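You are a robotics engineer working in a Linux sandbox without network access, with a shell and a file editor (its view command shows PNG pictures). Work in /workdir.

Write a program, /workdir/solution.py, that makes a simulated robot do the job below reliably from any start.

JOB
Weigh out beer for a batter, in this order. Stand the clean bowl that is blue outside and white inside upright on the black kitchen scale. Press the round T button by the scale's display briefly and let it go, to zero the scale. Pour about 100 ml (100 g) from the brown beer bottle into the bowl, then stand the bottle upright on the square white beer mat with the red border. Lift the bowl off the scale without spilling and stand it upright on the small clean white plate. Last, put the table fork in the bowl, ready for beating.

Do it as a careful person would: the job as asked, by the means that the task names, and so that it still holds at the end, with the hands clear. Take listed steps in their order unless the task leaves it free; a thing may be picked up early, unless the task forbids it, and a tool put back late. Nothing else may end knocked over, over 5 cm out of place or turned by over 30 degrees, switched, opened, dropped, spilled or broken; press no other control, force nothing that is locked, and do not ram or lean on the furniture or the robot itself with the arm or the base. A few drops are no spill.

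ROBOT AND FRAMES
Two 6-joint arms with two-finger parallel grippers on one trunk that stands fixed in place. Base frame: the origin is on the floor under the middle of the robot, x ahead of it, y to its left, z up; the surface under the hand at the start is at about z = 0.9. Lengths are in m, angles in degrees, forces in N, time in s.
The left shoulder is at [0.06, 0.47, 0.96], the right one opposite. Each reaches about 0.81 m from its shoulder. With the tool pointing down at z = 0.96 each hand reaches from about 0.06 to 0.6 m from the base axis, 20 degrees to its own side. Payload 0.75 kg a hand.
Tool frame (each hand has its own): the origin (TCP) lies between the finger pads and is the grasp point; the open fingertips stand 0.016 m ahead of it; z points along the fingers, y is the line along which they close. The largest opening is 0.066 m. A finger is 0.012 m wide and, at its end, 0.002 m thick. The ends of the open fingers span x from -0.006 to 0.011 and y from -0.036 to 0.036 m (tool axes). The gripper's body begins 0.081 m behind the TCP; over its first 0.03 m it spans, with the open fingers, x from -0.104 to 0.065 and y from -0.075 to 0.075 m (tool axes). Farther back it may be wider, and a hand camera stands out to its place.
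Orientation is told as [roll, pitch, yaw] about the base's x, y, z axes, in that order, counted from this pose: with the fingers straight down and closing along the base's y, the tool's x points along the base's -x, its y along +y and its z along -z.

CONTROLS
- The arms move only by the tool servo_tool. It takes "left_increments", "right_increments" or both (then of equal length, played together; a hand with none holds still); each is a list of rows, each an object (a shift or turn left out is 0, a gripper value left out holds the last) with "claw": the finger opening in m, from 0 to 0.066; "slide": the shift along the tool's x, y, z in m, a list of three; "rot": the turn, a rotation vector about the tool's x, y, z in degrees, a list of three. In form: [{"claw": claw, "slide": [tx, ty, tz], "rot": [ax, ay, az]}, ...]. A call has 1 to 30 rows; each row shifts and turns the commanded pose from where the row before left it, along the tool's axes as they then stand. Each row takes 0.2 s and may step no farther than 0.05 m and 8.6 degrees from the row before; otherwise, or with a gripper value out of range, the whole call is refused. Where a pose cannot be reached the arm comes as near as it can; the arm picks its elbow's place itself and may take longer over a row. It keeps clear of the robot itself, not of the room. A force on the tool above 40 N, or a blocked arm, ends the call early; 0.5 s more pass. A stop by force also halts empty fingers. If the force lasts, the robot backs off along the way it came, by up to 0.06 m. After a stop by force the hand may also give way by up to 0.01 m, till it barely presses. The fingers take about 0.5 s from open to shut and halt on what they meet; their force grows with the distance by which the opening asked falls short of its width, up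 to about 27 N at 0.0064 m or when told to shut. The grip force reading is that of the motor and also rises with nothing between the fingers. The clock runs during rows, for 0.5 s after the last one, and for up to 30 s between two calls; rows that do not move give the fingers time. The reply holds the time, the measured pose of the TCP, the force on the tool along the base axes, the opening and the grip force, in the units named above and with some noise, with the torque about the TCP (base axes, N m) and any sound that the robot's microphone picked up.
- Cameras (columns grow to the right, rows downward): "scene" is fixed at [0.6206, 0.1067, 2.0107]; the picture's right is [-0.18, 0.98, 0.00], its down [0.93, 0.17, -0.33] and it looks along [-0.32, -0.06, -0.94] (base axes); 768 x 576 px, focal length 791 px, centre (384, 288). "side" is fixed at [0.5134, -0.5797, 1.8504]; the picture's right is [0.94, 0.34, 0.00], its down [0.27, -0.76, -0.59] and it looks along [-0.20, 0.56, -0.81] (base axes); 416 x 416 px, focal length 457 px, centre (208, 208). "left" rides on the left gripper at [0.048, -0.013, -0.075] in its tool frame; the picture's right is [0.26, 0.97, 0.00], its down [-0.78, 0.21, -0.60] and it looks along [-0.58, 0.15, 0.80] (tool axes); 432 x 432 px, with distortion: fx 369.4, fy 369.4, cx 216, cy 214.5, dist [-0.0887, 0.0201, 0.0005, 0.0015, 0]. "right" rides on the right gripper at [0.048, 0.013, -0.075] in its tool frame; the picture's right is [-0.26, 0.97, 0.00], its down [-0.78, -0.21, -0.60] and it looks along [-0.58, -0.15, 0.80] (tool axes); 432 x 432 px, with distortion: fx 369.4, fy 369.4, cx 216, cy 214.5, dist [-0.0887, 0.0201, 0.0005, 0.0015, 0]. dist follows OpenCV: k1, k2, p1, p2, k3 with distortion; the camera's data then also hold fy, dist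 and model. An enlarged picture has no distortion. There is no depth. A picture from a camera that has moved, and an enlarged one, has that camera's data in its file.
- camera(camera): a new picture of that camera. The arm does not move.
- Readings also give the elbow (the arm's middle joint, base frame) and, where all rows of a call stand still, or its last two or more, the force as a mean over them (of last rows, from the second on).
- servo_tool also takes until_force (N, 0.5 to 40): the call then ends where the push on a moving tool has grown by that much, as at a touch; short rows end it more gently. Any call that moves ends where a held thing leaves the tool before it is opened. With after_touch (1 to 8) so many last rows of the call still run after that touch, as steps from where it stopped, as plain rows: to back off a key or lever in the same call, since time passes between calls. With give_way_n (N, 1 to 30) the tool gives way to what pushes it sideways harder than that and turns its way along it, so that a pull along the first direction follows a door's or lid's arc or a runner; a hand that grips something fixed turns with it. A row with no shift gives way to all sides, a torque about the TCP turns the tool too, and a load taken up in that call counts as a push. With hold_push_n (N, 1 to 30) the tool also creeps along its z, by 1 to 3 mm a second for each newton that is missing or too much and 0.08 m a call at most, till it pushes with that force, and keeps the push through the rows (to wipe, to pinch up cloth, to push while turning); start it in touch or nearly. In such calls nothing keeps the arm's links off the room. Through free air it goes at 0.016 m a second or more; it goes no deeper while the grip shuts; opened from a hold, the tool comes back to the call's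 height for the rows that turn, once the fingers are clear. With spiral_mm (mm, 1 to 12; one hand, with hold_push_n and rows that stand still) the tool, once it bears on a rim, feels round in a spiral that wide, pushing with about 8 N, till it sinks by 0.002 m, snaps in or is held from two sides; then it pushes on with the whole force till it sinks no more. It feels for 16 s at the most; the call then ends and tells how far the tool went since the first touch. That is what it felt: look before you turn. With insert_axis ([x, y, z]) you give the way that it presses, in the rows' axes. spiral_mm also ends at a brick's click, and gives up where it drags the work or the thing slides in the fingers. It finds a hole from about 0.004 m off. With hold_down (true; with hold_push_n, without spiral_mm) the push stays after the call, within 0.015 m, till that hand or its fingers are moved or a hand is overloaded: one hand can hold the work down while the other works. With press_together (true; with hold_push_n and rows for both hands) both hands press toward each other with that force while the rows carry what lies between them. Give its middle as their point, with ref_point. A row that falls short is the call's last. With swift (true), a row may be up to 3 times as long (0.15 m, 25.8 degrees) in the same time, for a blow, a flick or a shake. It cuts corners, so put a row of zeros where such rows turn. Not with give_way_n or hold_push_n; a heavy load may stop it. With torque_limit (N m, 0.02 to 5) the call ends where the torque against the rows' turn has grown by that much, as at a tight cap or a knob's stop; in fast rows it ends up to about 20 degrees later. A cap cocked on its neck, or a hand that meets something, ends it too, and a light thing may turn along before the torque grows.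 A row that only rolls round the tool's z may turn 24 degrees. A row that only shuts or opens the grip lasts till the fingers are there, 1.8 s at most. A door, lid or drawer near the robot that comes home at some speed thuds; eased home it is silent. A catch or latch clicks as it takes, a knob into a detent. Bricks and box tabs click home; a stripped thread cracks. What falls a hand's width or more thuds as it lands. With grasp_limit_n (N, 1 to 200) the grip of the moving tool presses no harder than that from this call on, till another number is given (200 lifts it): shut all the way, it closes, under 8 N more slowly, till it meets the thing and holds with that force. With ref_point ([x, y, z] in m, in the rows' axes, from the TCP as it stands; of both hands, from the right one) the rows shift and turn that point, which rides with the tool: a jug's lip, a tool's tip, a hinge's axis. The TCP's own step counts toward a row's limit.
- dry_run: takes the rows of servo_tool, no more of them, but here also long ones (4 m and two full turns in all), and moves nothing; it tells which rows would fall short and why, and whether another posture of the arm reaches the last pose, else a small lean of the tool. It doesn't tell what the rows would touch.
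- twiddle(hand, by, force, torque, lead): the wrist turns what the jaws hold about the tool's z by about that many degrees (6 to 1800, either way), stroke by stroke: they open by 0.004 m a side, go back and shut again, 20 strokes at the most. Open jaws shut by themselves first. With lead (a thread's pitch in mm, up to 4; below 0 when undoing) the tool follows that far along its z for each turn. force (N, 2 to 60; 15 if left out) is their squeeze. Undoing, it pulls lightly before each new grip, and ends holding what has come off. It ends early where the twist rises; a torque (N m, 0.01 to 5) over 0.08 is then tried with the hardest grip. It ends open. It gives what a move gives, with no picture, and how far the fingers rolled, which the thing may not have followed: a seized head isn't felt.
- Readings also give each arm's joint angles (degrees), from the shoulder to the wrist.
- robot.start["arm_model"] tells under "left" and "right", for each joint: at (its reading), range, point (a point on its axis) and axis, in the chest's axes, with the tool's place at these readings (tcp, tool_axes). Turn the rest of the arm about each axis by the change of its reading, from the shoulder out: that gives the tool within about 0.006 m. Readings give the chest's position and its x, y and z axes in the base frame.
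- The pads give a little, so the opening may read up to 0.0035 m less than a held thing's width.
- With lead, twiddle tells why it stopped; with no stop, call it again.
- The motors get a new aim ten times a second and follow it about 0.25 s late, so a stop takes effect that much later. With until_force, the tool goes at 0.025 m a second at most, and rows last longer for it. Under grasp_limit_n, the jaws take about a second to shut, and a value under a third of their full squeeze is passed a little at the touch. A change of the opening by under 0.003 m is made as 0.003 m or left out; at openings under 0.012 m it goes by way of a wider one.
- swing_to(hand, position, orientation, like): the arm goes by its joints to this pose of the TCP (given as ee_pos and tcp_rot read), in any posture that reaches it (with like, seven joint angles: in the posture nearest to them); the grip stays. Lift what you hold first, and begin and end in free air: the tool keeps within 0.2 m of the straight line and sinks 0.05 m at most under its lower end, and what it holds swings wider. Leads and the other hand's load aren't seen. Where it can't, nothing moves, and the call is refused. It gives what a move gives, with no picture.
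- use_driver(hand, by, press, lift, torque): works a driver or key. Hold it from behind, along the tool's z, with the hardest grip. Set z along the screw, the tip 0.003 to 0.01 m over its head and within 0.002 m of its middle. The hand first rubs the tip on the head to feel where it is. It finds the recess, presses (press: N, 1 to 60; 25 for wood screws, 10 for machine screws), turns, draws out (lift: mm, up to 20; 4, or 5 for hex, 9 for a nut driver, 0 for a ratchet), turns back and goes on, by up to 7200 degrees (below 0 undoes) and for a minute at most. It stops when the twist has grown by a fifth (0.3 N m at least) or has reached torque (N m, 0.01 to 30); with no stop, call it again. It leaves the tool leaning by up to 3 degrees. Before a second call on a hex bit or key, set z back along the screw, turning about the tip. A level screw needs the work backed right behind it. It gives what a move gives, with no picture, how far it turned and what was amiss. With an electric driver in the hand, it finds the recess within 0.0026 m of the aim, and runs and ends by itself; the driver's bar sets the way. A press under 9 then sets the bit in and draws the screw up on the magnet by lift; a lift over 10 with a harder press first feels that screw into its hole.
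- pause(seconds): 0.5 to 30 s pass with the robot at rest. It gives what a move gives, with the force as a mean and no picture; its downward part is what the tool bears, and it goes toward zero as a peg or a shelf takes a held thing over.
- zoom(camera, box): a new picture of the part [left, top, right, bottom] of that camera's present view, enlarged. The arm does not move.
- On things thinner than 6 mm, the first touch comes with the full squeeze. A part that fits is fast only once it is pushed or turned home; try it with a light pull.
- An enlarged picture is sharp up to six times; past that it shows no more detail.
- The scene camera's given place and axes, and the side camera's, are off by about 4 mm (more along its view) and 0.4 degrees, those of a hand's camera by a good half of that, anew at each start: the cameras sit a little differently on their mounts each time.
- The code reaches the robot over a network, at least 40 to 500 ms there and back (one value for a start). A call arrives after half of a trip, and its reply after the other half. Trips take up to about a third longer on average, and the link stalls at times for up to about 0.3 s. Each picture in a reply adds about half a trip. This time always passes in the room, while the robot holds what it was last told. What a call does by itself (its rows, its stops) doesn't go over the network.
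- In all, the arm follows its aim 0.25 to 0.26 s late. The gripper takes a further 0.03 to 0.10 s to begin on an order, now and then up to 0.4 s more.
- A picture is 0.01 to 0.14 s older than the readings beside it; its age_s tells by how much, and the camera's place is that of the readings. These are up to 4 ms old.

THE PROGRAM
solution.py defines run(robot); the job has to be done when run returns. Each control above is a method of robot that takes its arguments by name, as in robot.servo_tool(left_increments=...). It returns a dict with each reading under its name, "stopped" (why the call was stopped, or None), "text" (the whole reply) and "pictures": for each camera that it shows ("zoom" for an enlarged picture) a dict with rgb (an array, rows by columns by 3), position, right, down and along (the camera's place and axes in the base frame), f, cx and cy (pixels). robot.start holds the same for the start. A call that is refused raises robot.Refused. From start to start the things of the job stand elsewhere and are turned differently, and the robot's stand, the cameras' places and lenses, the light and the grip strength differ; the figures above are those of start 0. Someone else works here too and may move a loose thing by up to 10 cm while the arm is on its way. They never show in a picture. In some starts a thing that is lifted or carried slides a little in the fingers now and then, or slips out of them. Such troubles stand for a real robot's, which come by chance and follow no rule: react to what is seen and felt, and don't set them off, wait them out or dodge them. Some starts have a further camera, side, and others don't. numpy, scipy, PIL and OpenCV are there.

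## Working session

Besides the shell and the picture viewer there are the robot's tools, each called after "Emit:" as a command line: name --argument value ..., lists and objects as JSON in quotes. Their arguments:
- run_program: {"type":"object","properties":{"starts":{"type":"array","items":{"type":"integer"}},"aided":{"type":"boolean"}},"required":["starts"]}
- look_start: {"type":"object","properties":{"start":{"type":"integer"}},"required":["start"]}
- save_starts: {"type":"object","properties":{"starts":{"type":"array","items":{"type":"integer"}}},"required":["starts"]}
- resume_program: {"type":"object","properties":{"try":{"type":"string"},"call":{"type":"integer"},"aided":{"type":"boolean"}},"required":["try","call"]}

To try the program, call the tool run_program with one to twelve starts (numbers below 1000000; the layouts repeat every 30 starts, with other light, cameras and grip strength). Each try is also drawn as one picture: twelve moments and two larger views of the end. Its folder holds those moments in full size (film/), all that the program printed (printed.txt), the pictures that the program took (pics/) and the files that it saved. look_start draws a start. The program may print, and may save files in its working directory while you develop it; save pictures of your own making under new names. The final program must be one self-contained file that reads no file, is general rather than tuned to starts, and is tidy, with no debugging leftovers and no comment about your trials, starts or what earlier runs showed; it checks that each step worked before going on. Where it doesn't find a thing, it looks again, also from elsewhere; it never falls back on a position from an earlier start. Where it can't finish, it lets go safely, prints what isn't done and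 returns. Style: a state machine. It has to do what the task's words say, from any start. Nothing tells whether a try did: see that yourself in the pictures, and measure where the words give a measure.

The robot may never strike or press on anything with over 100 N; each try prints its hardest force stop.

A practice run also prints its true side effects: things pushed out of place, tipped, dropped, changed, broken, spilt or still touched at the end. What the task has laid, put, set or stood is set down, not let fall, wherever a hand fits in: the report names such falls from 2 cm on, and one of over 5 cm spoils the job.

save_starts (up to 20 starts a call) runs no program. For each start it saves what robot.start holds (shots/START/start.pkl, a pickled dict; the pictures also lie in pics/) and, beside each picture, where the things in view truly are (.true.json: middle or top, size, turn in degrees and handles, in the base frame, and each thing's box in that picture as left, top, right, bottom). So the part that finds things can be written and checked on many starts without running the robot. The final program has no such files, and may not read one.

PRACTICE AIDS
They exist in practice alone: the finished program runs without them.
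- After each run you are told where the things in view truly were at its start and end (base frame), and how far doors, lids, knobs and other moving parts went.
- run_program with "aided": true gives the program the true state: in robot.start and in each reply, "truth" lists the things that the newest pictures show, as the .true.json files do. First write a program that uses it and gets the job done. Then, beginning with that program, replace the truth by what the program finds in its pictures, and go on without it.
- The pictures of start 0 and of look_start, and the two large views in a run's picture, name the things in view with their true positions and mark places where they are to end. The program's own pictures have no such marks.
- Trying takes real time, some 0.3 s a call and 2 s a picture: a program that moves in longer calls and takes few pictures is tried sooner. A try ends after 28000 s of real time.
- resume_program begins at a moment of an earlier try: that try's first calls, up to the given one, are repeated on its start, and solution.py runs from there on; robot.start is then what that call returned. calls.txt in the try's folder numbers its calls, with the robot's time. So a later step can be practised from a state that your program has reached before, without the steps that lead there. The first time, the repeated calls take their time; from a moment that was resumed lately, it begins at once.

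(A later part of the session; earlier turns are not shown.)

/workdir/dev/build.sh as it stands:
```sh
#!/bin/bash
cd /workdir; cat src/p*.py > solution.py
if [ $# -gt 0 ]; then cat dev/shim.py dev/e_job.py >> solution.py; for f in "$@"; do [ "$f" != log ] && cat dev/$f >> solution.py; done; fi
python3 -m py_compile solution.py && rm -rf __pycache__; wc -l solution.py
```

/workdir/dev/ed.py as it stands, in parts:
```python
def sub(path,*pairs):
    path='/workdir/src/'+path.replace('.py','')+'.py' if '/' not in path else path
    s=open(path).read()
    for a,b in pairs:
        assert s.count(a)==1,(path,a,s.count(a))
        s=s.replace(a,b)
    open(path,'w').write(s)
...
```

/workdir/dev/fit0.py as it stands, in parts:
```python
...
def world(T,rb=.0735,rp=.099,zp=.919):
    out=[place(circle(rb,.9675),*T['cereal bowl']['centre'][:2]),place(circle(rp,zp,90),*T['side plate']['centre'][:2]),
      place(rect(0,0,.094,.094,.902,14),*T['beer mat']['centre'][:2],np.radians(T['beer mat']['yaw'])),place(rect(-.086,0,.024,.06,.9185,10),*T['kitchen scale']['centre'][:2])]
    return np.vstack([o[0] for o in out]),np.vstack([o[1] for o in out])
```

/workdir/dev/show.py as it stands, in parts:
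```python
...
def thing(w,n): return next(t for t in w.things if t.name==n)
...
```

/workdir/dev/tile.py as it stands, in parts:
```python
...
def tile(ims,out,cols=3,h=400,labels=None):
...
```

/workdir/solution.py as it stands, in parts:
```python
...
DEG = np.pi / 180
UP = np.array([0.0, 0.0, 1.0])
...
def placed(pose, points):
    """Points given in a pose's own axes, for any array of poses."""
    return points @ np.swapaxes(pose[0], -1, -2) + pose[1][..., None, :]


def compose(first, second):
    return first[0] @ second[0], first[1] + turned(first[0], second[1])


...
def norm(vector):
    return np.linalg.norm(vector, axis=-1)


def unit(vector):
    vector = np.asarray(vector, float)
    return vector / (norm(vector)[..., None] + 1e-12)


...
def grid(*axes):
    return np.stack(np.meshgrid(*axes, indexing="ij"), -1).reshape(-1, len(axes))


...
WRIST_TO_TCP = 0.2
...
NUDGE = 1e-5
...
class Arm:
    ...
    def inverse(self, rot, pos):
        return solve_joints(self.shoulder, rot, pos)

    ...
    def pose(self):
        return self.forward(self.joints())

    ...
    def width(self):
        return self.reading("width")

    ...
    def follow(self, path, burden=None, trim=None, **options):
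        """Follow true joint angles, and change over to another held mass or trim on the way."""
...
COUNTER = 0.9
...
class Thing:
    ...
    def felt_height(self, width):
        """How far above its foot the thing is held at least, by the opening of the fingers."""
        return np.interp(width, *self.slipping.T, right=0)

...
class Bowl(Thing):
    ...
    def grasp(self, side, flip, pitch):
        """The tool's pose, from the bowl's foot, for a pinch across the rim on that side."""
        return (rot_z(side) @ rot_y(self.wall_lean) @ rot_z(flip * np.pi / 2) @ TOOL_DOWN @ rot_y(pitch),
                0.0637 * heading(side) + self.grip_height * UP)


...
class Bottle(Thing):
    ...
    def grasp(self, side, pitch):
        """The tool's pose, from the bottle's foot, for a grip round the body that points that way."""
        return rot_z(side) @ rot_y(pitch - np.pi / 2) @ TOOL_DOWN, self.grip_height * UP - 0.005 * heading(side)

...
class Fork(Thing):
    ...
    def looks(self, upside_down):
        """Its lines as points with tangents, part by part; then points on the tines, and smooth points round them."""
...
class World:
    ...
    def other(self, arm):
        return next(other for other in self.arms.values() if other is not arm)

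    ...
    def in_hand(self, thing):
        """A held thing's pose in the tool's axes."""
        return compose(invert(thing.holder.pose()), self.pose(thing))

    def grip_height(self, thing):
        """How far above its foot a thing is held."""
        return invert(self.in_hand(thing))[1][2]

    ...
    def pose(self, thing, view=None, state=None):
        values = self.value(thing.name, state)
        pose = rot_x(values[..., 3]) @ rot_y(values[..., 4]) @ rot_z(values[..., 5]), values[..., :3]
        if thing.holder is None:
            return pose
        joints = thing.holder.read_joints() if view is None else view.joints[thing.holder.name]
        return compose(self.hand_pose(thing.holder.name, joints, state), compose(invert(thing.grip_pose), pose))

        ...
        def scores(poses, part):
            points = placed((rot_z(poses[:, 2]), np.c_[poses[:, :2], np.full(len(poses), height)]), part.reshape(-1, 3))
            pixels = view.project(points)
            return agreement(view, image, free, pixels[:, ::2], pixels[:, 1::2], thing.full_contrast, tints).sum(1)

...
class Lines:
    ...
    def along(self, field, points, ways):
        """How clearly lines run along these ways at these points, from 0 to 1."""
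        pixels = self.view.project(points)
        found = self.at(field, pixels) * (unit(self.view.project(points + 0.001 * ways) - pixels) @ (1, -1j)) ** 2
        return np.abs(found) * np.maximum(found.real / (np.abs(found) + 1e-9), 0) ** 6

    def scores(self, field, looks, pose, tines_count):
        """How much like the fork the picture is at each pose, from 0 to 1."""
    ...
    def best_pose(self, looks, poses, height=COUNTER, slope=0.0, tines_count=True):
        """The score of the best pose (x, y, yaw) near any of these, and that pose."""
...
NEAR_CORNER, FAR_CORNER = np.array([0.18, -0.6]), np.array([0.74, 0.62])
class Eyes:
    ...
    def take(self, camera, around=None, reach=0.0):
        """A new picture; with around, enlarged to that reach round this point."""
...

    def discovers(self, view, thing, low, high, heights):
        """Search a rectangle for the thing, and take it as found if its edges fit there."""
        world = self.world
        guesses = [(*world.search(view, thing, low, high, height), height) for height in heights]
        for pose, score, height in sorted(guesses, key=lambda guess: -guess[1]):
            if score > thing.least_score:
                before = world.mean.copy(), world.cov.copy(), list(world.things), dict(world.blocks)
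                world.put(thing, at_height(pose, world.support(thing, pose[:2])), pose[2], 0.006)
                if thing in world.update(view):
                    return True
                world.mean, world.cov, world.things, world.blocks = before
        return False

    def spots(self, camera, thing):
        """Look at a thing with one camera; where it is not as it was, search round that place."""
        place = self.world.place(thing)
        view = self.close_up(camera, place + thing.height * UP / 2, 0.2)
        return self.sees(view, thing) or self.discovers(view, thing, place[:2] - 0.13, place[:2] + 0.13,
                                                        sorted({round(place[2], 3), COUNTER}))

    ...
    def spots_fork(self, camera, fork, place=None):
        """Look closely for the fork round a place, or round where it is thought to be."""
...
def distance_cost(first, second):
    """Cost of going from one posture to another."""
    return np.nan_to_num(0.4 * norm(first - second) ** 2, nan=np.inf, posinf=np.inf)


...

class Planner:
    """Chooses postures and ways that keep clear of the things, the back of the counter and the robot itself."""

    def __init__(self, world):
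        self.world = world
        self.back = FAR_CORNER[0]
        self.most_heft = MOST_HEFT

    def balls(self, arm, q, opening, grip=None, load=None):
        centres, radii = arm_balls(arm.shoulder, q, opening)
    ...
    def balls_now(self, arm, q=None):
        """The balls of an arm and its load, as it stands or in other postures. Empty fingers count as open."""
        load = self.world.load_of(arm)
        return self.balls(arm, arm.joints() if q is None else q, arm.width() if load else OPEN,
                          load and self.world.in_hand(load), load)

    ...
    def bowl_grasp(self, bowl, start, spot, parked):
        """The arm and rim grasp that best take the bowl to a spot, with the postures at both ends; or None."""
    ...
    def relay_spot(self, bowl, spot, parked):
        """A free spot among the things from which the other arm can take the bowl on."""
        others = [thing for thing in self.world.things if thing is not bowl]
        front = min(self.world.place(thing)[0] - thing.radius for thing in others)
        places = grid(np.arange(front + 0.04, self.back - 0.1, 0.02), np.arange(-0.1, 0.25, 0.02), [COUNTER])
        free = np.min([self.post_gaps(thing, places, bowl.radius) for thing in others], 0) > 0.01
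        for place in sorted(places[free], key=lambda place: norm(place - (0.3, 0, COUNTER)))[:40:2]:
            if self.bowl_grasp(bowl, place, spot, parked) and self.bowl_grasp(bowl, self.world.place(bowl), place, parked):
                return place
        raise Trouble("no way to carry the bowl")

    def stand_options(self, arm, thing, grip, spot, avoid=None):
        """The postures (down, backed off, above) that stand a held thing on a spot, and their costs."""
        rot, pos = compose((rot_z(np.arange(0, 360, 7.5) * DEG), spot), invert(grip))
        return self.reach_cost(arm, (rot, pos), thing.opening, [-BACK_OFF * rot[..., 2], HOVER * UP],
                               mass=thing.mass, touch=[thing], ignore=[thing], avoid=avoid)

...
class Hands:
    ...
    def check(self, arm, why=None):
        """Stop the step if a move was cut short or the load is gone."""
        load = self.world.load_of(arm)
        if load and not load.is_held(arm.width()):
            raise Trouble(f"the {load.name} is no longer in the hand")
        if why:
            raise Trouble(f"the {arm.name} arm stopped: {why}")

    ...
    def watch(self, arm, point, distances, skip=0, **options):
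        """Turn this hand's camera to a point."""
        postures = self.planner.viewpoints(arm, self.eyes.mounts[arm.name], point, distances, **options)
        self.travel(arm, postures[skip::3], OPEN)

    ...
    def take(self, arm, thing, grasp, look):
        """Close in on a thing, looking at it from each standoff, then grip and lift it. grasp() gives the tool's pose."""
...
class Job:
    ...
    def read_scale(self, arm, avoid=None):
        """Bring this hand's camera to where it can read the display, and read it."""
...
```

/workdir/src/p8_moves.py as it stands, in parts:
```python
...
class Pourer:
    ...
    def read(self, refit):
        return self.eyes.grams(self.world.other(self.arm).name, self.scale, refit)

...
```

```bash
cd /workdir; cat src/p9_job.py
```

```text
# ---------------------------------------------------------------- the job

MOST_TRIES = 6


class Job:
    """A state machine: each state does one step and checks it; the next state follows from what holds by then."""

    def __init__(self, robot):
        self.link, self.world = Link(robot), World()
        self.world.arms.update({name: Arm(self.link, self.world, name) for name in ("left", "right")})
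        self.eyes, self.planner = Eyes(self.link, self.world), Planner(self.world)
        self.hands = Hands(self.link, self.world, self.eyes, self.planner)
        self.bowl, self.scale, self.bottle = Bowl(), Scale(), Bottle()
        self.mat, self.plate, self.fork = Mat(), Plate(), Fork()
        self.pourer = Pourer(self.hands, self.bottle, self.bowl, self.scale)
        self.surveyed = self.calibrated = self.zeroed = self.poured = self.fork_in = self.inspected = False
        self.presses = 0

    def next_state(self):
        if not self.surveyed:
            return self.survey
        if not self.calibrated:
            return self.calibrate
        if not self.poured:
            if not self.stands(self.bowl, self.scale):
                return self.bowl_to_scale
            return self.pour if self.zeroed else self.zero_scale
        if not self.stands(self.bottle, self.mat):
            return self.bottle_to_mat
        if not self.stands(self.bowl, self.plate):
            return self.bowl_to_plate
        if not self.fork_in:
            return self.fork_to_bowl
        return None if self.inspected else self.inspect

    def run(self):
        tries = {}
        while state := self.next_state():
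            name = state.__name__.replace("_", " ")
            tries[name] = tries.get(name, 0) + 1
            if tries[name] > MOST_TRIES:
                self.give_up()
                break
            print(f"{self.link.now():6.1f} s  {name}")
            try:
                state()
            except (Trouble, self.link.robot.Refused) as trouble:
                print(f"{self.link.now():6.1f} s  trouble: {trouble}")
                self.attempt(self.recover)
        self.report()

    def attempt(self, action, *arguments):
        try:
            action(*arguments)
        except (Trouble, self.link.robot.Refused) as trouble:
            print(f"{self.link.now():6.1f} s  trouble: {trouble}")

    def stands(self, thing, base):
        if thing.holder or thing not in self.world.things or base not in self.world.things:
            return False
        return norm((self.world.place(thing) - self.world.place(base, base.seat))[:2]) < base.seat_margin

    def rim(self):
        return self.world.place(self.bowl, self.bowl.height * UP)

    def require(self, *things):
        for thing in things:
            if not thing.holder and self.eyes.confirm(thing) is False:
                raise Trouble(f"the {thing.name} is not where it was")

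    # ---- finding the things

    def survey(self):
        for arm in self.hands.arms:
            if not self.world.things:
                arm.swing(self.hands.rest(arm))
            elif not self.world.load_of(arm):
                self.hands.park(arm)
        wanted = [self.plate, self.scale, self.mat, self.bowl, self.bottle]
        for camera in self.eyes.fixed:
            missing = [thing for thing in wanted if thing not in self.world.things]
            whole = missing and self.eyes.take(camera)
            for thing in missing:
                self.eyes.scan(camera, thing, whole)
        for thing in wanted:
            if thing not in self.world.things:
                self.search_by_hand(thing)
        self.planner.back = max(self.world.place(self.scale)[0] + 0.125, self.world.place(self.bottle)[0] + 0.05)
        self.surveyed = True

    def search_by_hand(self, thing):
        for y in (0.15, -0.15, 0.38, -0.38):
            arm = self.world.arms["left" if y > 0 else "right"]
            if not self.world.load_of(arm):
                self.hands.watch(arm, np.array([0.42, y, COUNTER]), (0.42, 0.48))
                view = self.eyes.take(arm.name)
                self.world.update(view)
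                found = self.eyes.scan(arm.name, thing, view)
                self.hands.park(arm)
                if found:
                    return
        raise Trouble(f"the {thing.name} is nowhere to be seen")

    def calibrate(self):
        """Look at known things from several sides with each hand, to learn where the hands truly are."""
        world = self.world
        sights = world.place(self.scale, self.scale.display), world.place(self.plate), world.place(self.mat), self.rim()
        far_right, right, left, far_left = sorted(sights, key=lambda sight: sight[1])
        for name, points in (("right", (far_right, (far_right + right) / 2, right)),
                             ("left", (left, (left + far_left) / 2, (left + right) / 2))):
            arm, good = world.arms[name], 0
            self.hands.park(world.other(arm))
            for point, (yaw, lean) in zip(points, ((0, -0.1), (1.1, 0.3), (-1.1, -0.3))):
                self.hands.watch(arm, point, (0.33, 0.28, 0.38), wish=(yaw * arm.side, lean))
                good += bool(world.update(self.eyes.take(name)))
            if good < 2:
                raise Trouble(f"the {name} hand's camera does not see the things")
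        self.calibrated = True

    # ---- the steps

    def bowl_to_scale(self):
        if self.bottle.holder:
            self.hands.stand(self.bottle)
        self.zeroed = self.pourer.begun
        self.carry_bowl(self.scale)

    def bowl_to_plate(self):
        self.carry_bowl(self.plate)

    def carry_bowl(self, base):
        """Stand the bowl on a base or, if neither arm reaches both places, on the counter in between."""
        hands, world, bowl = self.hands, self.world, self.bowl
        relay = None
        if not bowl.holder:
            self.require(bowl, base)
            spot = world.place(base, base.seat)
            plan = self.planner.bowl_grasp(bowl, world.place(bowl), spot, hands.parked)
            if not plan:
                relay = self.planner.relay_spot(bowl, spot, hands.parked)
                plan = self.planner.bowl_grasp(bowl, world.place(bowl), relay, hands.parked)
            arm, (rot, pos), first, last = plan
            hands.park(world.other(arm))
            hands.travel(arm, [arm.inverse(rot, world.place(bowl) + pos + rot @ bowl.standoffs[0])], OPEN)
            sight = world.place(base, base.display) if base is self.scale else spot
            hands.stand_by(arm, sight, np.linspace(first, last, 4), invert((rot, pos)), bowl)
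            hands.take(arm, bowl, lambda: (rot, world.place(bowl) + pos),
                       lambda: self.eyes.spots(arm.name, bowl) or self.eyes.confirm(bowl))
        arm = bowl.holder
        if relay is None:
            hands.stand(bowl, base)
        else:
            bowl.last_stand = relay
            hands.stand(bowl)
        hands.park(arm)
        self.require(bowl, base)

    def read_scale(self, arm, avoid=None):
        """Bring this hand's camera to where it can read the display, and read it."""
        for skip in (0, 10, 40):
            self.hands.watch(arm, self.world.place(self.scale, self.scale.display), (0.22, 0.27, 0.33), skip, avoid=avoid)
            grams = self.eyes.grams(arm.name, self.scale)
            if grams is not None:
                return grams
        raise Trouble("the display cannot be read")

    def zero_scale(self):
        arm, rot, posture = self.planner.press_options(self.scale, self.hands.parked)
        if not self.world.load_of(self.world.other(arm)):
            self.hands.park(self.world.other(arm))
        if self.read_scale(arm) < 100 and not self.presses:
            raise Trouble("the scale does not feel the bowl")
        self.hands.travel(arm, [posture])
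        arm.settle()
        self.require(self.scale)
        press = self.world.place(self.scale, self.scale.button) - rot @ FINGERTIP
        self.hands.check(arm, arm.move(rot, press + 0.009 * UP, pace=0.02, claw=0))
        arm.settle(0.001, 4)
        depth = 0.01 + 0.004 * min(self.presses, 3)
        heights = np.r_[np.linspace(0.004, -depth, 4), -depth, 0, 0.015, 0.035, 0.06, 0.08, 0.09]
        self.presses += 1
        self.hands.check(arm, arm.follow(arm.inverse(np.tile(rot, (len(heights), 1, 1)), press + heights[:, None] * UP)))
        if self.read_scale(arm) > 1:
            raise Trouble("the display does not show zero")
        self.zeroed = True
        self.hands.park(arm)

    def take_bottle(self, rim):
        world, bottle = self.world, self.bottle
        self.require(bottle)
        arm, (rot, pos), posture = self.planner.bottle_grasp(bottle, rim, world.place(self.mat, self.mat.seat),
                                                             self.hands.parked)
        self.hands.park(self.world.other(arm))
        self.hands.travel(arm, [posture], OPEN)
        self.hands.take(arm, bottle, lambda: (rot, world.place(bottle) + pos), lambda: self.eyes.spots(arm.name, bottle))

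    def pour(self):
        hands, bottle, pourer = self.hands, self.bottle, self.pourer
        if not bottle.holder:
            self.require(self.bowl)
            self.take_bottle(self.rim())
        arm, rim = bottle.holder, self.rim()
        grip = self.world.in_hand(bottle)
        ways, postures, cost = self.planner.pour_options(arm, bottle, grip, rim, hands.parked[arm.name])
        order = ranked(cost + distance_cost(postures[:, 0], arm.wanted()))
        chosen = order[hands.travel(arm, postures[order, 0])]
        centres, radii = self.planner.balls_now(arm, postures[chosen])
        shown = self.read_scale(self.world.other(arm), (centres.reshape(-1, 3), np.tile(radii, len(centres))))
        if shown > 3 and not pourer.begun:
            self.zeroed = False
            raise Trouble("the display does not show zero")
        pourer.grams = shown
        self.require(self.bowl)
        if hands.has_slid(bottle):
            hands.stand(bottle)
            raise Trouble("the bottle has slid in the fingers")
        if not self.stands(self.bowl, self.scale) or norm(self.rim() - rim) > 0.01:
            raise Trouble("the bowl is not where it was")
        if not pourer.finished():
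            pourer.pour(ways[chosen])
        self.poured = pourer.finished()

    def bottle_to_mat(self):
        hands, bottle = self.hands, self.bottle
        if not bottle.holder:
            self.take_bottle(None)
        arm = bottle.holder
        self.require(self.mat)
        spot = self.world.place(self.mat, self.mat.seat)
        postures, cost = self.planner.stand_options(arm, bottle, self.world.in_hand(bottle), spot, hands.parked[arm.name])
        cost = cost + distance_cost(postures[:, 2], arm.wanted())
        if not np.isfinite(cost.min()):
            hands.stand(bottle)
            return
        hands.stand_by(arm, spot, np.linspace(arm.wanted(), postures[cost.argmin(), 0], 4), self.world.in_hand(bottle), bottle)
        self.eyes.measure_held(bottle)
        hands.stand(bottle, self.mat)
        self.eyes.spots(arm.name, bottle)
        hands.park(arm)
        self.require(bottle, self.mat)

    def fork_to_bowl(self):
        hands, world, fork = self.hands, self.world, self.fork
        if not fork.holder:
            for arm in hands.arms:
                hands.park(arm)
            if fork.fallen and self.fork_is_in():
                return
            self.find_fork()
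            arm, grasp, posture = self.planner.fork_grasp(fork, self.bowl, hands.parked)
            hands.travel(arm, [posture], OPEN)
            hands.take(arm, fork, lambda: compose(world.pose(fork), grasp), lambda: self.eyes.spots_fork(arm.name, fork))
        arm = fork.holder
        self.require(self.bowl)
        grip, foot = world.in_hand(fork), world.place(self.bowl)
        ways, q, cost = self.planner.lay_options(arm, fork, grip, self.bowl)
        order = ranked(cost + distance_cost(q[:, 2], arm.wanted()))
        way = ways[order[hands.travel(arm, q[order, 2])]]
        self.require(self.bowl)
        if norm(world.place(self.bowl) - foot) > 0.012:
            raise Trouble("the bowl is not where it was")
        rot, pos = compose(fork.lying_in_bowl(way), invert(grip))
        hands.check(arm, arm.move(rot, pos + world.place(self.bowl) + 0.012 * UP, pace=0.02))
        arm.settle(0.002)
        hands.check(arm, arm.move(rot, pos + world.place(self.bowl), least=3))
        hands.let_go(arm, fork.opening)
        fork.holder, fork.fallen = None, True
        hands.back_off(arm)
        hands.park(arm)
        if not self.fork_is_in():
            raise Trouble("the fork is not to be seen in the bowl")

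    def fork_is_in(self):
        self.require(self.bowl)
        self.fork_in = any(self.eyes.fork_is_in(camera, self.fork, self.bowl) for camera in self.eyes.fixed)
        if not self.fork_in:
            arm = self.world.arms["right"]
            self.hands.watch(arm, self.rim(), (0.3, 0.26, 0.35))
            self.fork_in = self.eyes.fork_is_in(arm.name, self.fork, self.bowl)
            self.hands.park(arm)
        return self.fork_in

    def find_fork(self):
        """Look along the counter, first round where the fork last was or round the bowl; then with the hands."""
        world, fork = self.world, self.fork
        first = world.place(fork if fork in world.things else self.bowl)[1]
        centres = sorted(grid([self.planner.back - 0.2], np.arange(-0.5, 0.51, 0.2), [COUNTER]),
                         key=lambda centre: abs(centre[1] - first))
        if any(self.eyes.scan_for_fork(camera, fork, centre) for camera in self.eyes.fixed for centre in centres):
            return
        for centre in centres:
            arm = world.arms["left" if centre[1] > 0 else "right"]
            self.hands.park(world.other(arm))
            for wish in ((0, 0), (1.2, 0)):
                self.hands.watch(arm, centre, (0.27, 0.23, 0.31), wish=wish)
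                if self.eyes.spots_fork(arm.name, fork, centre):
                    return
        raise Trouble("the fork is nowhere to be seen")

    def inspect(self):
        for arm in self.hands.arms:
            self.hands.park(arm)
        self.require(self.bowl, self.plate, self.bottle, self.mat)
        self.inspected = True

    # ---- when a step fails

    def recover(self):
        """Let go of what is not held well, get the free hands out of the way and look for everything anew."""
        world, hands = self.world, self.hands
        for arm in hands.arms:
            load = world.load_of(arm)
            if load and load.is_held(arm.width()):
                if arm.lost_aim:
                    self.attempt(hands.stand, load)
                continue
            if load is self.fork:
                load.holder, load.fallen = None, True
            elif load:
                spot = world.place(load)
                world.put(load, at_height(spot, world.support(load, spot[:2])), world.value(load.name)[5], 0.01)
            hands.let_go(arm, OPEN)
            if arm.pose()[1][2] < COUNTER + 0.16:
                self.attempt(hands.back_off, arm)
        for thing in list(world.things):
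            if thing.has_edges and not thing.holder:
                self.eyes.confirm(thing)
        for arm in hands.arms:
            if not world.load_of(arm):
                hands.park(arm)
        for thing in list(world.things):
            if thing.has_edges and not thing.holder and self.eyes.confirm(thing) is False:
                world.things.remove(thing)
                self.surveyed = False

    def give_up(self):
        for arm in self.hands.arms:
            load = self.world.load_of(arm)
            if load:
                self.attempt(self.hands.stand, load)
        for arm in self.hands.arms:
            if not self.world.load_of(arm):
                self.attempt(self.hands.park, arm)

    def report(self):
        grams = self.pourer.grams
        steps = {"bowl on the scale and scale zeroed": self.zeroed,
                 f"about {TARGET_GRAMS} g of beer poured": abs(grams - TARGET_GRAMS) <= 10,
                 "bottle on the mat": self.stands(self.bottle, self.mat),
                 "bowl on the plate": self.stands(self.bowl, self.plate),
                 "fork in the bowl": self.fork_in,
                 "last look": self.inspected}
        missing = "; ".join(step for step, done in steps.items() if not done)
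        print(f"Not done: {missing}." if missing else "Done.", f"The scale showed {grams} g of beer.")


def run(robot):
    Job(robot).run()
```

```bash
cd /workdir; awk 'length>120 {print FILENAME": "FNR": "length": "$0}' src/p*.py | grep -v p5_display; cat dev/ed.py; cat dev/e_job.py; cat dev/fake.py; cat dev/fuzz.sh
```

```text
src/p2_arm.py: 82: 123:         hand, load = ((heights[1:] - heights[0]) / NUDGE for heights in (places[:, 2] - 0.1 * rots[:, 2, 2], places[:, 2]))
src/p2_arm.py: 118: 122:             self.target, self.burden, self.trim = target, self.burden + share * more_burden, self.trim + share * more_trim
src/p3_things.py: 237: 124:         plain = np.vstack([grid([38, 43], [-2, 2]), grid([115], [-6, 6]), grid([-88, -78], [0]), grid([65, 85], [-22, 22])])
src/p3_things.py: 241: 126:         """The tool's pose, in the fork's axes, for a pinch across the neck; after a fall that may lie flat on the counter."""
src/p4_world.py: 159: 122:         self.mean[self.blocks[thing.name][2]] -= max(thing.felt_height(thing.holder.width()) - self.grip_height(thing), 0)
src/p4_world.py: 253: 123:             total = total + np.concatenate([scores(some, part) for some in np.array_split(poses, 1 + len(poses) // 50000)])
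src/p5b_fork.py: 33: 135:         found = np.log(0.08 + np.array([self.along(field, placed(pose, line[:, 0]), placed((pose[0], 0 * pose[1]), line[:, 1])).mean(1)
src/p6_eyes.py: 103: 121:                 if self.discovers(self.take(camera, centre, 0.28), thing, centre[:2] - 0.26, centre[:2] + 0.26, heights):
src/p6_eyes.py: 111: 125:         return max((lines.best_pose(fork.looks(side), guesses) for side in {False, fork.fallen}), key=lambda found: found[0])
src/p6_eyes.py: 130: 130:         yaw, along, aside = grid(np.arange(0, 360, 2.5) * DEG, np.arange(-0.062, -0.044, 0.004), np.arange(-0.02, 0.021, 0.004)).T
src/p7_plan.py: 112: 123:             path = arm.inverse(rot, wrist + rot[..., 2] * WRIST_TO_TCP + hop[..., None] * UP - pull[..., None] * unit(out))
src/p7_plan.py: 187: 124:             cost = (take_cost + (choices[:, 1] / 0.4) ** 2).reshape(-1, len(sides), 1) + put_cost.reshape(-1, 1, len(sides))
src/p7_plan.py: 202: 123:             if self.bowl_grasp(bowl, place, spot, parked) and self.bowl_grasp(bowl, self.world.place(bowl), place, parked):
src/p8_moves.py: 29: 123:         for margin, (find_way, count) in product((0.024, 0.014, 0.0), ((self.planner.route, 8), (self.planner.detour, 1))):
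src/p8_moves.py: 54: 126:             self.watch(helper, point, (0.3, 0.38, 0.48), avoid=(centres.reshape(-1, 3), np.tile(radii, len(centres)) + 0.015))
src/p8_moves.py: 59: 122:         """Close in on a thing, looking at it from each standoff, then grip and lift it. grasp() gives the tool's pose."""
src/p8_moves.py: 84: 127:         """Lift a gripped thing, drawn nearer first if it is too heavy at that reach. If it does not come well, put it back."""
src/p9_job.py: 162: 122:             self.hands.watch(arm, self.world.place(self.scale, self.scale.display), (0.22, 0.27, 0.33), skip, avoid=avoid)
src/p9_job.py: 183: 121:         self.hands.check(arm, arm.follow(arm.inverse(np.tile(rot, (len(heights), 1, 1)), press + heights[:, None] * UP)))
src/p9_job.py: 196: 121:         self.hands.take(arm, bottle, lambda: (rot, world.place(bottle) + pos), lambda: self.eyes.spots(arm.name, bottle))
src/p9_job.py: 231: 122:         postures, cost = self.planner.stand_options(arm, bottle, self.world.in_hand(bottle), spot, hands.parked[arm.name])
src/p9_job.py: 236: 127:         hands.stand_by(arm, spot, np.linspace(arm.wanted(), postures[cost.argmin(), 0], 4), self.world.in_hand(bottle), bottle)
src/p9_job.py: 253: 121:             hands.take(arm, fork, lambda: compose(world.pose(fork), grasp), lambda: self.eyes.spots_fork(arm.name, fork))
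def sub(path,*pairs):
    path='/workdir/src/'+path.replace('.py','')+'.py' if '/' not in path else path
    s=open(path).read()
    for a,b in pairs:
        assert s.count(a)==1,(path,a,s.count(a))
        s=s.replace(a,b)
    open(path,'w').write(s)
def cut(path,start,end,new):
    path='/workdir/src/'+path.replace('.py','')+'.py' if '/' not in path else path
    s=open(path).read(); assert s.count(start)==1,(start,s.count(start)); a=s.index(start); b=s.index(end,a+1) if end else len(s)
    open(path,'w').write(s[:a]+new+s[b:])
JOB=[None]
def EXTRA():
    j=JOB[0]
    if j is None: return None
    w=j.world
    return dict(things={t.name:(*w.pose(t),t.holder and t.holder.name) for t in w.things},mean=w.mean.copy(),cov=w.cov.astype(np.float32),blocks=dict(w.blocks),
        grips={t.name:t.grip_pose for t in w.things if t.holder},aim={h:a.aim.copy() for h,a in w.arms.items()},trim={h:a.trim.copy() for h,a in w.arms.items()},target={h:a.target.copy() for h,a in w.arms.items()},senses={h:a.senses.copy() for h,a in w.arms.items()},wall=(time.time(),time.process_time()),
        stack=[f.f_code.co_name for f in frames()],grams=j.pourer.grams,tilt=j.pourer.tilt)
def frames():
    f=sys._getframe(); out=[]
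    while f: out.append(f); f=f.f_back
    return [f for f in out[::-1] if f.f_code.co_filename==out[0].f_code.co_filename][2:-4]
def experiment(robot):
    job=Job(robot); JOB[0]=job
    ns=job.next_state
    def nxt():
        s=ns(); TAG[0]=s.__name__ if s else ''; return s
    job.next_state=nxt
    PATCH(job)
    job.run()
def PATCH(job): pass
def restore_job(job,run,call,**flags):
    L=pickle.load(open(f'/workdir/runs/{run}/log.pkl','rb')); x,y=L[call+1]['extra'],L[call]['extra']; w=job.world
    w.mean,w.cov,w.blocks=x['mean'].copy(),x['cov'].astype(float),dict(x['blocks'])
    for n,(R,p,h) in x['things'].items():
        t=getattr(job,n); w.things.append(t)
        if h: t.holder=w.arms[h]; t.grip_pose=x['grips'][n]; t.grip_width=w.arms[h].width(); t.last_stand=w.value(n)[:3].copy()
    for h,a in w.arms.items(): a.aim,a.trim,a.target,a.senses,a.lost_aim=x['aim'][h],y['trim'][h],y['target'][h],y['senses'][h],False
    job.planner.back=max(w.place(job.scale)[0]+0.125,w.place(job.bottle)[0]+0.05)
    job.surveyed=job.calibrated=True; job.pourer.grams=x['grams']; job.__dict__.update(flags)
"""Kinematic stand-in for the robot: tests flow and planning on the saved layouts."""
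from lib import *
import traceback
class Refused(Exception): pass
class Kin:
    Refused=Refused
    def __init__(s,i):
        s.start=load(i); s.r={k:v for k,v in s.start.items() if k not in('pictures','arm_model','text')}
        link,w=setup(s.start); s.arms=w.arms; s.q={h:a.read_joints() for h,a in w.arms.items()}; s.cmd=dict(s.q); s.gain=np.random.default_rng(i).uniform(.8,1.25,(2,6)); s.t=0; s.calls=0; s.job=None; s.trace=[]; s.level=0; s.out=0; s.tared=False; s.hefts={}
    def reply(s):
        s.calls+=1; r=dict(s.r); r['time_s']=s.t; r['stopped']=None
        for h,a in s.arms.items():
            R,p=a.forward(s.q[h]); r[h+'_ee_pos']=p.tolist(); r[h+'_tcp_rot']=Rotation.from_matrix(R@TOOL_DOWN).as_euler('xyz',degrees=True).tolist()
            r[h+'_joint angles']=np.insert(s.q[h]*a.signs/DEG,2,0).tolist()
        s.r=r; return r
    def servo_tool(s,**kw):
        for h,a in s.arms.items():
            rows=kw.get(h+'_increments')
            if not rows: continue
            assert len(rows)<=30
            R,p=a.forward(s.cmd[h])
            for row in rows:
                if norm(np.array(row['slide']))>.05 or norm(np.array(row['rot']))>8.6: raise Refused(f"row too long {norm(np.array(row['slide'])):.3f} {norm(np.array(row['rot'])):.1f}")
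                p=p+R@row['slide']; R=R@rot_exp(np.array(row['rot'])*DEG); q=a.inverse(R,p)
                assert np.isfinite(q).all() and np.abs(q-s.q[h]).max()<30*DEG,(q/DEG,s.q[h]/DEG)
                s.drive(h,q); s.t+=.2; s.trace.append((s.state,h,dict(s.q)))
                if 'claw' in row:
                    w=row['claw']
                    if w==0:
                        for t,ww in((s.job.bowl,.0105),(s.job.bottle,.058),(s.job.fork,.006)):
                            if t in s.job.world.things and norm(s.job.world.place(t)[:2]-p[:2])<(.085 if t is s.job.bowl else .02) and p[2]<1.03 and s.state!='zero_scale': w=ww
                        if s.state=='zero_scale': s.tared=True
                    s.r[h+'_width']=w
                s.flow(.2)
            s.t+=.7; s.flow(.7)
        return s.reply()
    def drive(s,h,q):
        a=s.arms[h]; ld=s.job.world.load_of(s.job.world.arms[h]); m=ld.mass if ld and s.job.world.place(ld)[2]>.921 else 0
        s.hefts[s.state,h]=max(s.hefts.get((s.state,h),0),float(heft(s.q[h],m)) if m else 0); G=a.lead(q,0,m); F=(a.lead(q,1,m)-G)*s.gain[1]*1.08; free=q-G*s.gain[0]; s.cmd[h]=q; s.q[h]=np.clip(s.q[h],free-F,free+F)
    def flow(s,dt):
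        b=s.job.bottle
        if b.holder:
            tilt=np.arccos(np.clip((b.holder.forward(s.q[b.holder.name])[0]@b.grip_pose[0].T)[2,2],-1,1))/DEG
            s.out+=max(20*(tilt-85)-s.out,0)*(1-np.exp(-dt/1.7))
    def swing_to(s,hand,position,orientation,like):
        s.drive(hand,np.array(like)[REAL_JOINTS]*s.arms[hand].signs*DEG); s.t+=3; return s.reply()
    def pause(s,seconds): s.t+=seconds; s.flow(seconds); return s.reply()
def true_put(w,t,T):
    a=T.get(NAMES[t.name]) or dict(centre=np.array(T['side plate']['centre'])+(-.01,.2,0),yaw=-90)
    yaw=a['yaw']+(90 if t.name=='scale' else 0)
    w.put(t,[*a['centre'][:2],.9],yaw*DEG if len(t.yaws)>1 else 0,.001)
def shuffled(T,seed):
    import copy; T=copy.deepcopy(T); g=np.random.default_rng(seed); Rr={'cereal bowl':.078,'beer bottle':.035,'beer mat':.06,'side plate':.1,'table fork':.02}
    sc=np.array((T.get('kitchen scale') or dict(centre=np.array(T['side plate']['centre'])+(-.01,.2,0)))['centre']); T['kitchen scale']=dict(centre=sc,yaw=-90)
    while True:
        n=g.choice(list(Rr),p=(.3,.3,.2,.1,.1)); c=np.array(T[n]['centre'])+g.uniform(.05,.1)*heading(g.uniform(0,7))
        if not sc[0]-.18+Rr[n]<c[0]<sc[0]+.16-Rr[n]: continue
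        if norm(np.maximum(np.abs(c-sc)[:2]-(.11,.085),0))<Rr[n]: continue
        if any(norm((c-T[m]['centre'])[:2])<Rr[n]+Rr[m] for m in Rr if m!=n): continue
        T[n]['centre']=c; T['moved']=f'{n} {c[:2].round(2)}'; return T
def play(i,verbose=False):
    k=Kin(i%30); T=truth(i%30)
    if i>=30: T=shuffled(T,i)
    job=Job(k); k.job=job; e=job.eyes; w=job.world; k.pics=0
    def take(*a,**kw): k.pics+=1; k.t+=.2; return 1
    e.take=take; e.confirm=lambda t: take() and True; e.spots=lambda c,t: take() and True; e.spots_fork=e.spots
    e.scan=lambda c,t,v: true_put(w,t,T) or True
    w.update=lambda v,things=None: things or w.things
    e.grams=lambda c,sc,refit=True: take() and (int(k.out) if k.tared else 333)
    job.find_fork=lambda: true_put(w,job.fork,T)
    e.fork_is_in=lambda *a: True; e.measure_held=lambda t: take()
    ns=job.next_state
    def nxt():
        s=ns(); k.state=s.__name__ if s else ''; return s
    job.next_state=nxt
    k.notes=[]
    for name in('bowl_grasp','press_options','bottle_grasp','fork_grasp'):
        def wrapf(f,name=name):
            def g(*a,**kw):
                t0=time.process_time(); r=f(*a,**kw); k.notes.append(r and f"{name[:6]}:{r[0].name[0]} {np.round(r[2]/DEG).astype(int)} {time.process_time()-t0:.1f}s" or 'none'); return r
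            return g
        setattr(job.planner,name,wrapf(getattr(job.planner,name)))
    import io,contextlib; buf=io.StringIO(); t0=time.time()
    try:
        with contextlib.redirect_stdout(buf): job.run()
    except Exception: buf.write(traceback.format_exc())
    out=buf.getvalue().strip().split('\n')
    if verbose or len(out)>10 or 'Done' not in out[-1]: print(i,T.get('moved',''),len(out),f'{k.t:.0f}s',out[-1][:30],sorted({o[19:] for o in out if 'trouble' in o}))
    if verbose or 'Traceback' in buf.getvalue(): print(buf.getvalue())
    if verbose: print('\n'.join(k.notes))
    return k
if __name__=='__main__':
    for i in eval(sys.argv[1]): play(i,len(sys.argv)>2)
export OMP_NUM_THREADS=1 OPENBLAS_NUM_THREADS=1; cd /workdir
python3 dev/fake.py "range($1,$2,2)" > /tmp/a.txt & python3 dev/fake.py "range($1+1,$2,2)" > /tmp/b.txt; wait; cat /tmp/a.txt /tmp/b.txt | sort -n | cut -c1-200 | head -30
```

```bash
cd /workdir/dev; cat > /tmp/w.py <<'EOF'
from ed import *
sub('p2_arm',
("""        hand, load = ((heights[1:] - heights[0]) / NUDGE for heights in (places[:, 2] - 0.1 * rots[:, 2, 2], places[:, 2]))
""","""        heights = np.array([places[:, 2] - 0.1 * rots[:, 2, 2], places[:, 2]])
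        hand, load = (heights[:, 1:] - heights[:, :1]) / NUDGE
"""),
("""            self.target, self.burden, self.trim = target, self.burden + share * more_burden, self.trim + share * more_trim
""","""            self.target = target
            self.burden, self.trim = self.burden + share * more_burden, self.trim + share * more_trim
"""))
sub('p3_things',
("""        plain = np.vstack([grid([38, 43], [-2, 2]), grid([115], [-6, 6]), grid([-88, -78], [0]), grid([65, 85], [-22, 22])])
""","""        plain = np.vstack([grid([38, 43], [-2, 2]), grid([115], [-6, 6]), grid([-88, -78], [0]),
                           grid([65, 85], [-22, 22])])
"""),
('''"""The tool's pose, in the fork's axes, for a pinch across the neck; after a fall that may lie flat on the counter."""''',
 '''"""The tool's pose, in the fork's axes, for a pinch across the neck, which after a fall may lie flat."""'''))
sub('p4_world',
("""        self.mean[self.blocks[thing.name][2]] -= max(thing.felt_height(thing.holder.width()) - self.grip_height(thing), 0)
""","""        sunk = thing.felt_height(thing.holder.width()) - self.grip_height(thing)
        self.mean[self.blocks[thing.name][2]] -= max(sunk, 0)
"""),
("""            total = total + np.concatenate([scores(some, part) for some in np.array_split(poses, 1 + len(poses) // 50000)])
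""","""            batches = np.array_split(poses, 1 + len(poses) // 50000)
            total = total + np.concatenate([scores(batch, part) for batch in batches])
"""))
sub('p5b_fork',
("""        found = np.log(0.08 + np.array([self.along(field, placed(pose, line[:, 0]), placed((pose[0], 0 * pose[1]), line[:, 1])).mean(1)
                                        for line in lines]))
""","""        turn = pose[0], 0 * pose[1]
        found = [self.along(field, placed(pose, line[:, 0]), placed(turn, line[:, 1])).mean(1) for line in lines]
        found = np.log(0.08 + np.array(found))
"""))
sub('p6_eyes',
("""        world = self.world
        heights = [COUNTER]
        if self.discovers(whole, thing, NEAR_CORNER, FAR_CORNER, heights):""","""        world = self.world
        if self.discovers(whole, thing, NEAR_CORNER, FAR_CORNER):"""),
("""centre[:2] - 0.26, centre[:2] + 0.26, heights):""","""centre[:2] - 0.26, centre[:2] + 0.26):"""),
("def discovers(self, view, thing, low, high, heights):","def discovers(self, view, thing, low, high, heights=(COUNTER,)):"),
("""        return max((lines.best_pose(fork.looks(side), guesses) for side in {False, fork.fallen}), key=lambda found: found[0])
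""","""        found = [lines.best_pose(fork.looks(side), guesses) for side in {False, fork.fallen}]
        return max(found, key=lambda pair: pair[0])
"""),
("""        yaw, along, aside = grid(np.arange(0, 360, 2.5) * DEG, np.arange(-0.062, -0.044, 0.004), np.arange(-0.02, 0.021, 0.004)).T
""","""        yaw, along, aside = grid(np.arange(0, 360, 2.5) * DEG, np.arange(-0.062, -0.044, 0.004),
                                 np.arange(-0.02, 0.021, 0.004)).T
"""))
sub('p7_plan',
("""            path = arm.inverse(rot, wrist + rot[..., 2] * WRIST_TO_TCP + hop[..., None] * UP - pull[..., None] * unit(out))
""","""            wrists = wrist + hop[..., None] * UP - pull[..., None] * unit(out)
            path = arm.inverse(rot, wrists + rot[..., 2] * WRIST_TO_TCP)
"""),
("""            cost = (take_cost + (choices[:, 1] / 0.4) ** 2).reshape(-1, len(sides), 1) + put_cost.reshape(-1, 1, len(sides))
            cost = cost + distance_cost(take, put)
""","""            take_cost = (take_cost + (choices[:, 1] / 0.4) ** 2).reshape(-1, len(sides), 1)
            cost = take_cost + put_cost.reshape(-1, 1, len(sides)) + distance_cost(take, put)
"""),
("""        for place in sorted(places[free], key=lambda place: norm(place - (0.3, 0, COUNTER)))[:40:2]:
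            if self.bowl_grasp(bowl, place, spot, parked) and self.bowl_grasp(bowl, self.world.place(bowl), place, parked):
""","""        start = self.world.place(bowl)
        for place in sorted(places[free], key=lambda place: norm(place - (0.3, 0, COUNTER)))[:40:2]:
            if self.bowl_grasp(bowl, place, spot, parked) and self.bowl_grasp(bowl, start, place, parked):
"""))
sub('p8_moves',
("""        for margin, (find_way, count) in product((0.024, 0.014, 0.0), ((self.planner.route, 8), (self.planner.detour, 1))):
""","""        searches = (self.planner.route, 8), (self.planner.detour, 1)
        for margin, (find_way, count) in product((0.024, 0.014, 0.0), searches):
"""),
("""        try:
            self.watch(helper, point, (0.3, 0.38, 0.48), avoid=(centres.reshape(-1, 3), np.tile(radii, len(centres)) + 0.015))
""","""        try:
            self.watch(helper, point, (0.3, 0.38, 0.48), avoid=swept(centres, radii + 0.015))
"""),
('''"""Close in on a thing, looking at it from each standoff, then grip and lift it. grasp() gives the tool's pose."""''',
 '''"""Close in on a thing, looking at it from each standoff; grip and lift it. grasp() gives the tool's pose."""'''),
('''"""Lift a gripped thing, drawn nearer first if it is too heavy at that reach. If it does not come well, put it back."""''',
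 '''"""Lift a gripped thing, drawn nearer first if it is too heavy so far out. Put it back if it comes badly."""'''))
sub('p7_plan',("""class Planner:
""",'''def swept(centres, radii):
    """The balls of a number of postures as one set."""
    return centres.reshape(-1, 3), np.tile(radii, len(centres))


class Planner:
'''))
sub('p9_job',
("""        for skip in (0, 10, 40):
            self.hands.watch(arm, self.world.place(self.scale, self.scale.display), (0.22, 0.27, 0.33), skip, avoid=avoid)
""","""        for skip in (0, 10, 40):
            display = self.world.place(self.scale, self.scale.display)
            self.hands.watch(arm, display, (0.22, 0.27, 0.33), skip, avoid=avoid)
"""),
("""        self.hands.check(arm, arm.follow(arm.inverse(np.tile(rot, (len(heights), 1, 1)), press + heights[:, None] * UP)))
""","""        stroke = arm.inverse(np.tile(rot, (len(heights), 1, 1)), press + heights[:, None] * UP)
        self.hands.check(arm, arm.follow(stroke))
"""),
("""        self.hands.take(arm, bottle, lambda: (rot, world.place(bottle) + pos), lambda: self.eyes.spots(arm.name, bottle))
""","""        self.hands.take(arm, bottle, lambda: (rot, world.place(bottle) + pos),
                        lambda: self.eyes.spots(arm.name, bottle))
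"""),
("""        centres, radii = self.planner.balls_now(arm, postures[chosen])
        shown = self.read_scale(self.world.other(arm), (centres.reshape(-1, 3), np.tile(radii, len(centres))))
""","""        shown = self.read_scale(self.world.other(arm), swept(*self.planner.balls_now(arm, postures[chosen])))
"""),
("""        spot = self.world.place(self.mat, self.mat.seat)
        postures, cost = self.planner.stand_options(arm, bottle, self.world.in_hand(bottle), spot, hands.parked[arm.name])
""","""        spot, grip = self.world.place(self.mat, self.mat.seat), self.world.in_hand(bottle)
        postures, cost = self.planner.stand_options(arm, bottle, grip, spot, hands.parked[arm.name])
"""),
("postures[cost.argmin(), 0], 4), self.world.in_hand(bottle), bottle)","postures[cost.argmin(), 0], 4), grip, bottle)"),
("""            hands.take(arm, fork, lambda: compose(world.pose(fork), grasp), lambda: self.eyes.spots_fork(arm.name, fork))
""","""            hands.take(arm, fork, lambda: compose(world.pose(fork), grasp),
                       lambda: self.eyes.spots_fork(arm.name, fork))
"""))
EOF
PYTHONPATH=. python3 /tmp/w.py; cd ..; awk 'length>120 {print FILENAME": "FNR": "length": "$0}' src/p*.py | grep -v p5_display; dev/build.sh; python3 -m pyflakes solution.py 2>&1 | head; python3 - <<'EOF'
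import re,ast
s=open('/workdir/solution.py').read(); t=ast.parse(s)
names=set()
for n in ast.walk(t):
    if isinstance(n,(ast.FunctionDef,ast.ClassDef)): names.add(n.name)
    if isinstance(n,ast.Name) and isinstance(n.ctx,ast.Store): names.add(n.id)
    if isinstance(n,ast.Attribute) and isinstance(n.ctx,ast.Store): names.add(n.attr)
    if isinstance(n,ast.arg): names.add(n.arg)
print([n for n in names if len(re.findall(r'\b'+n+r'\b',s))<2])
EOF
time bash dev/fuzz.sh 0 30
```

```text
2113 solution.py
python3.13: No module named pyflakes
['wrap', 'doubt']
real	4m11.106s
user	6m9.810s
sys	0m42.991s
```

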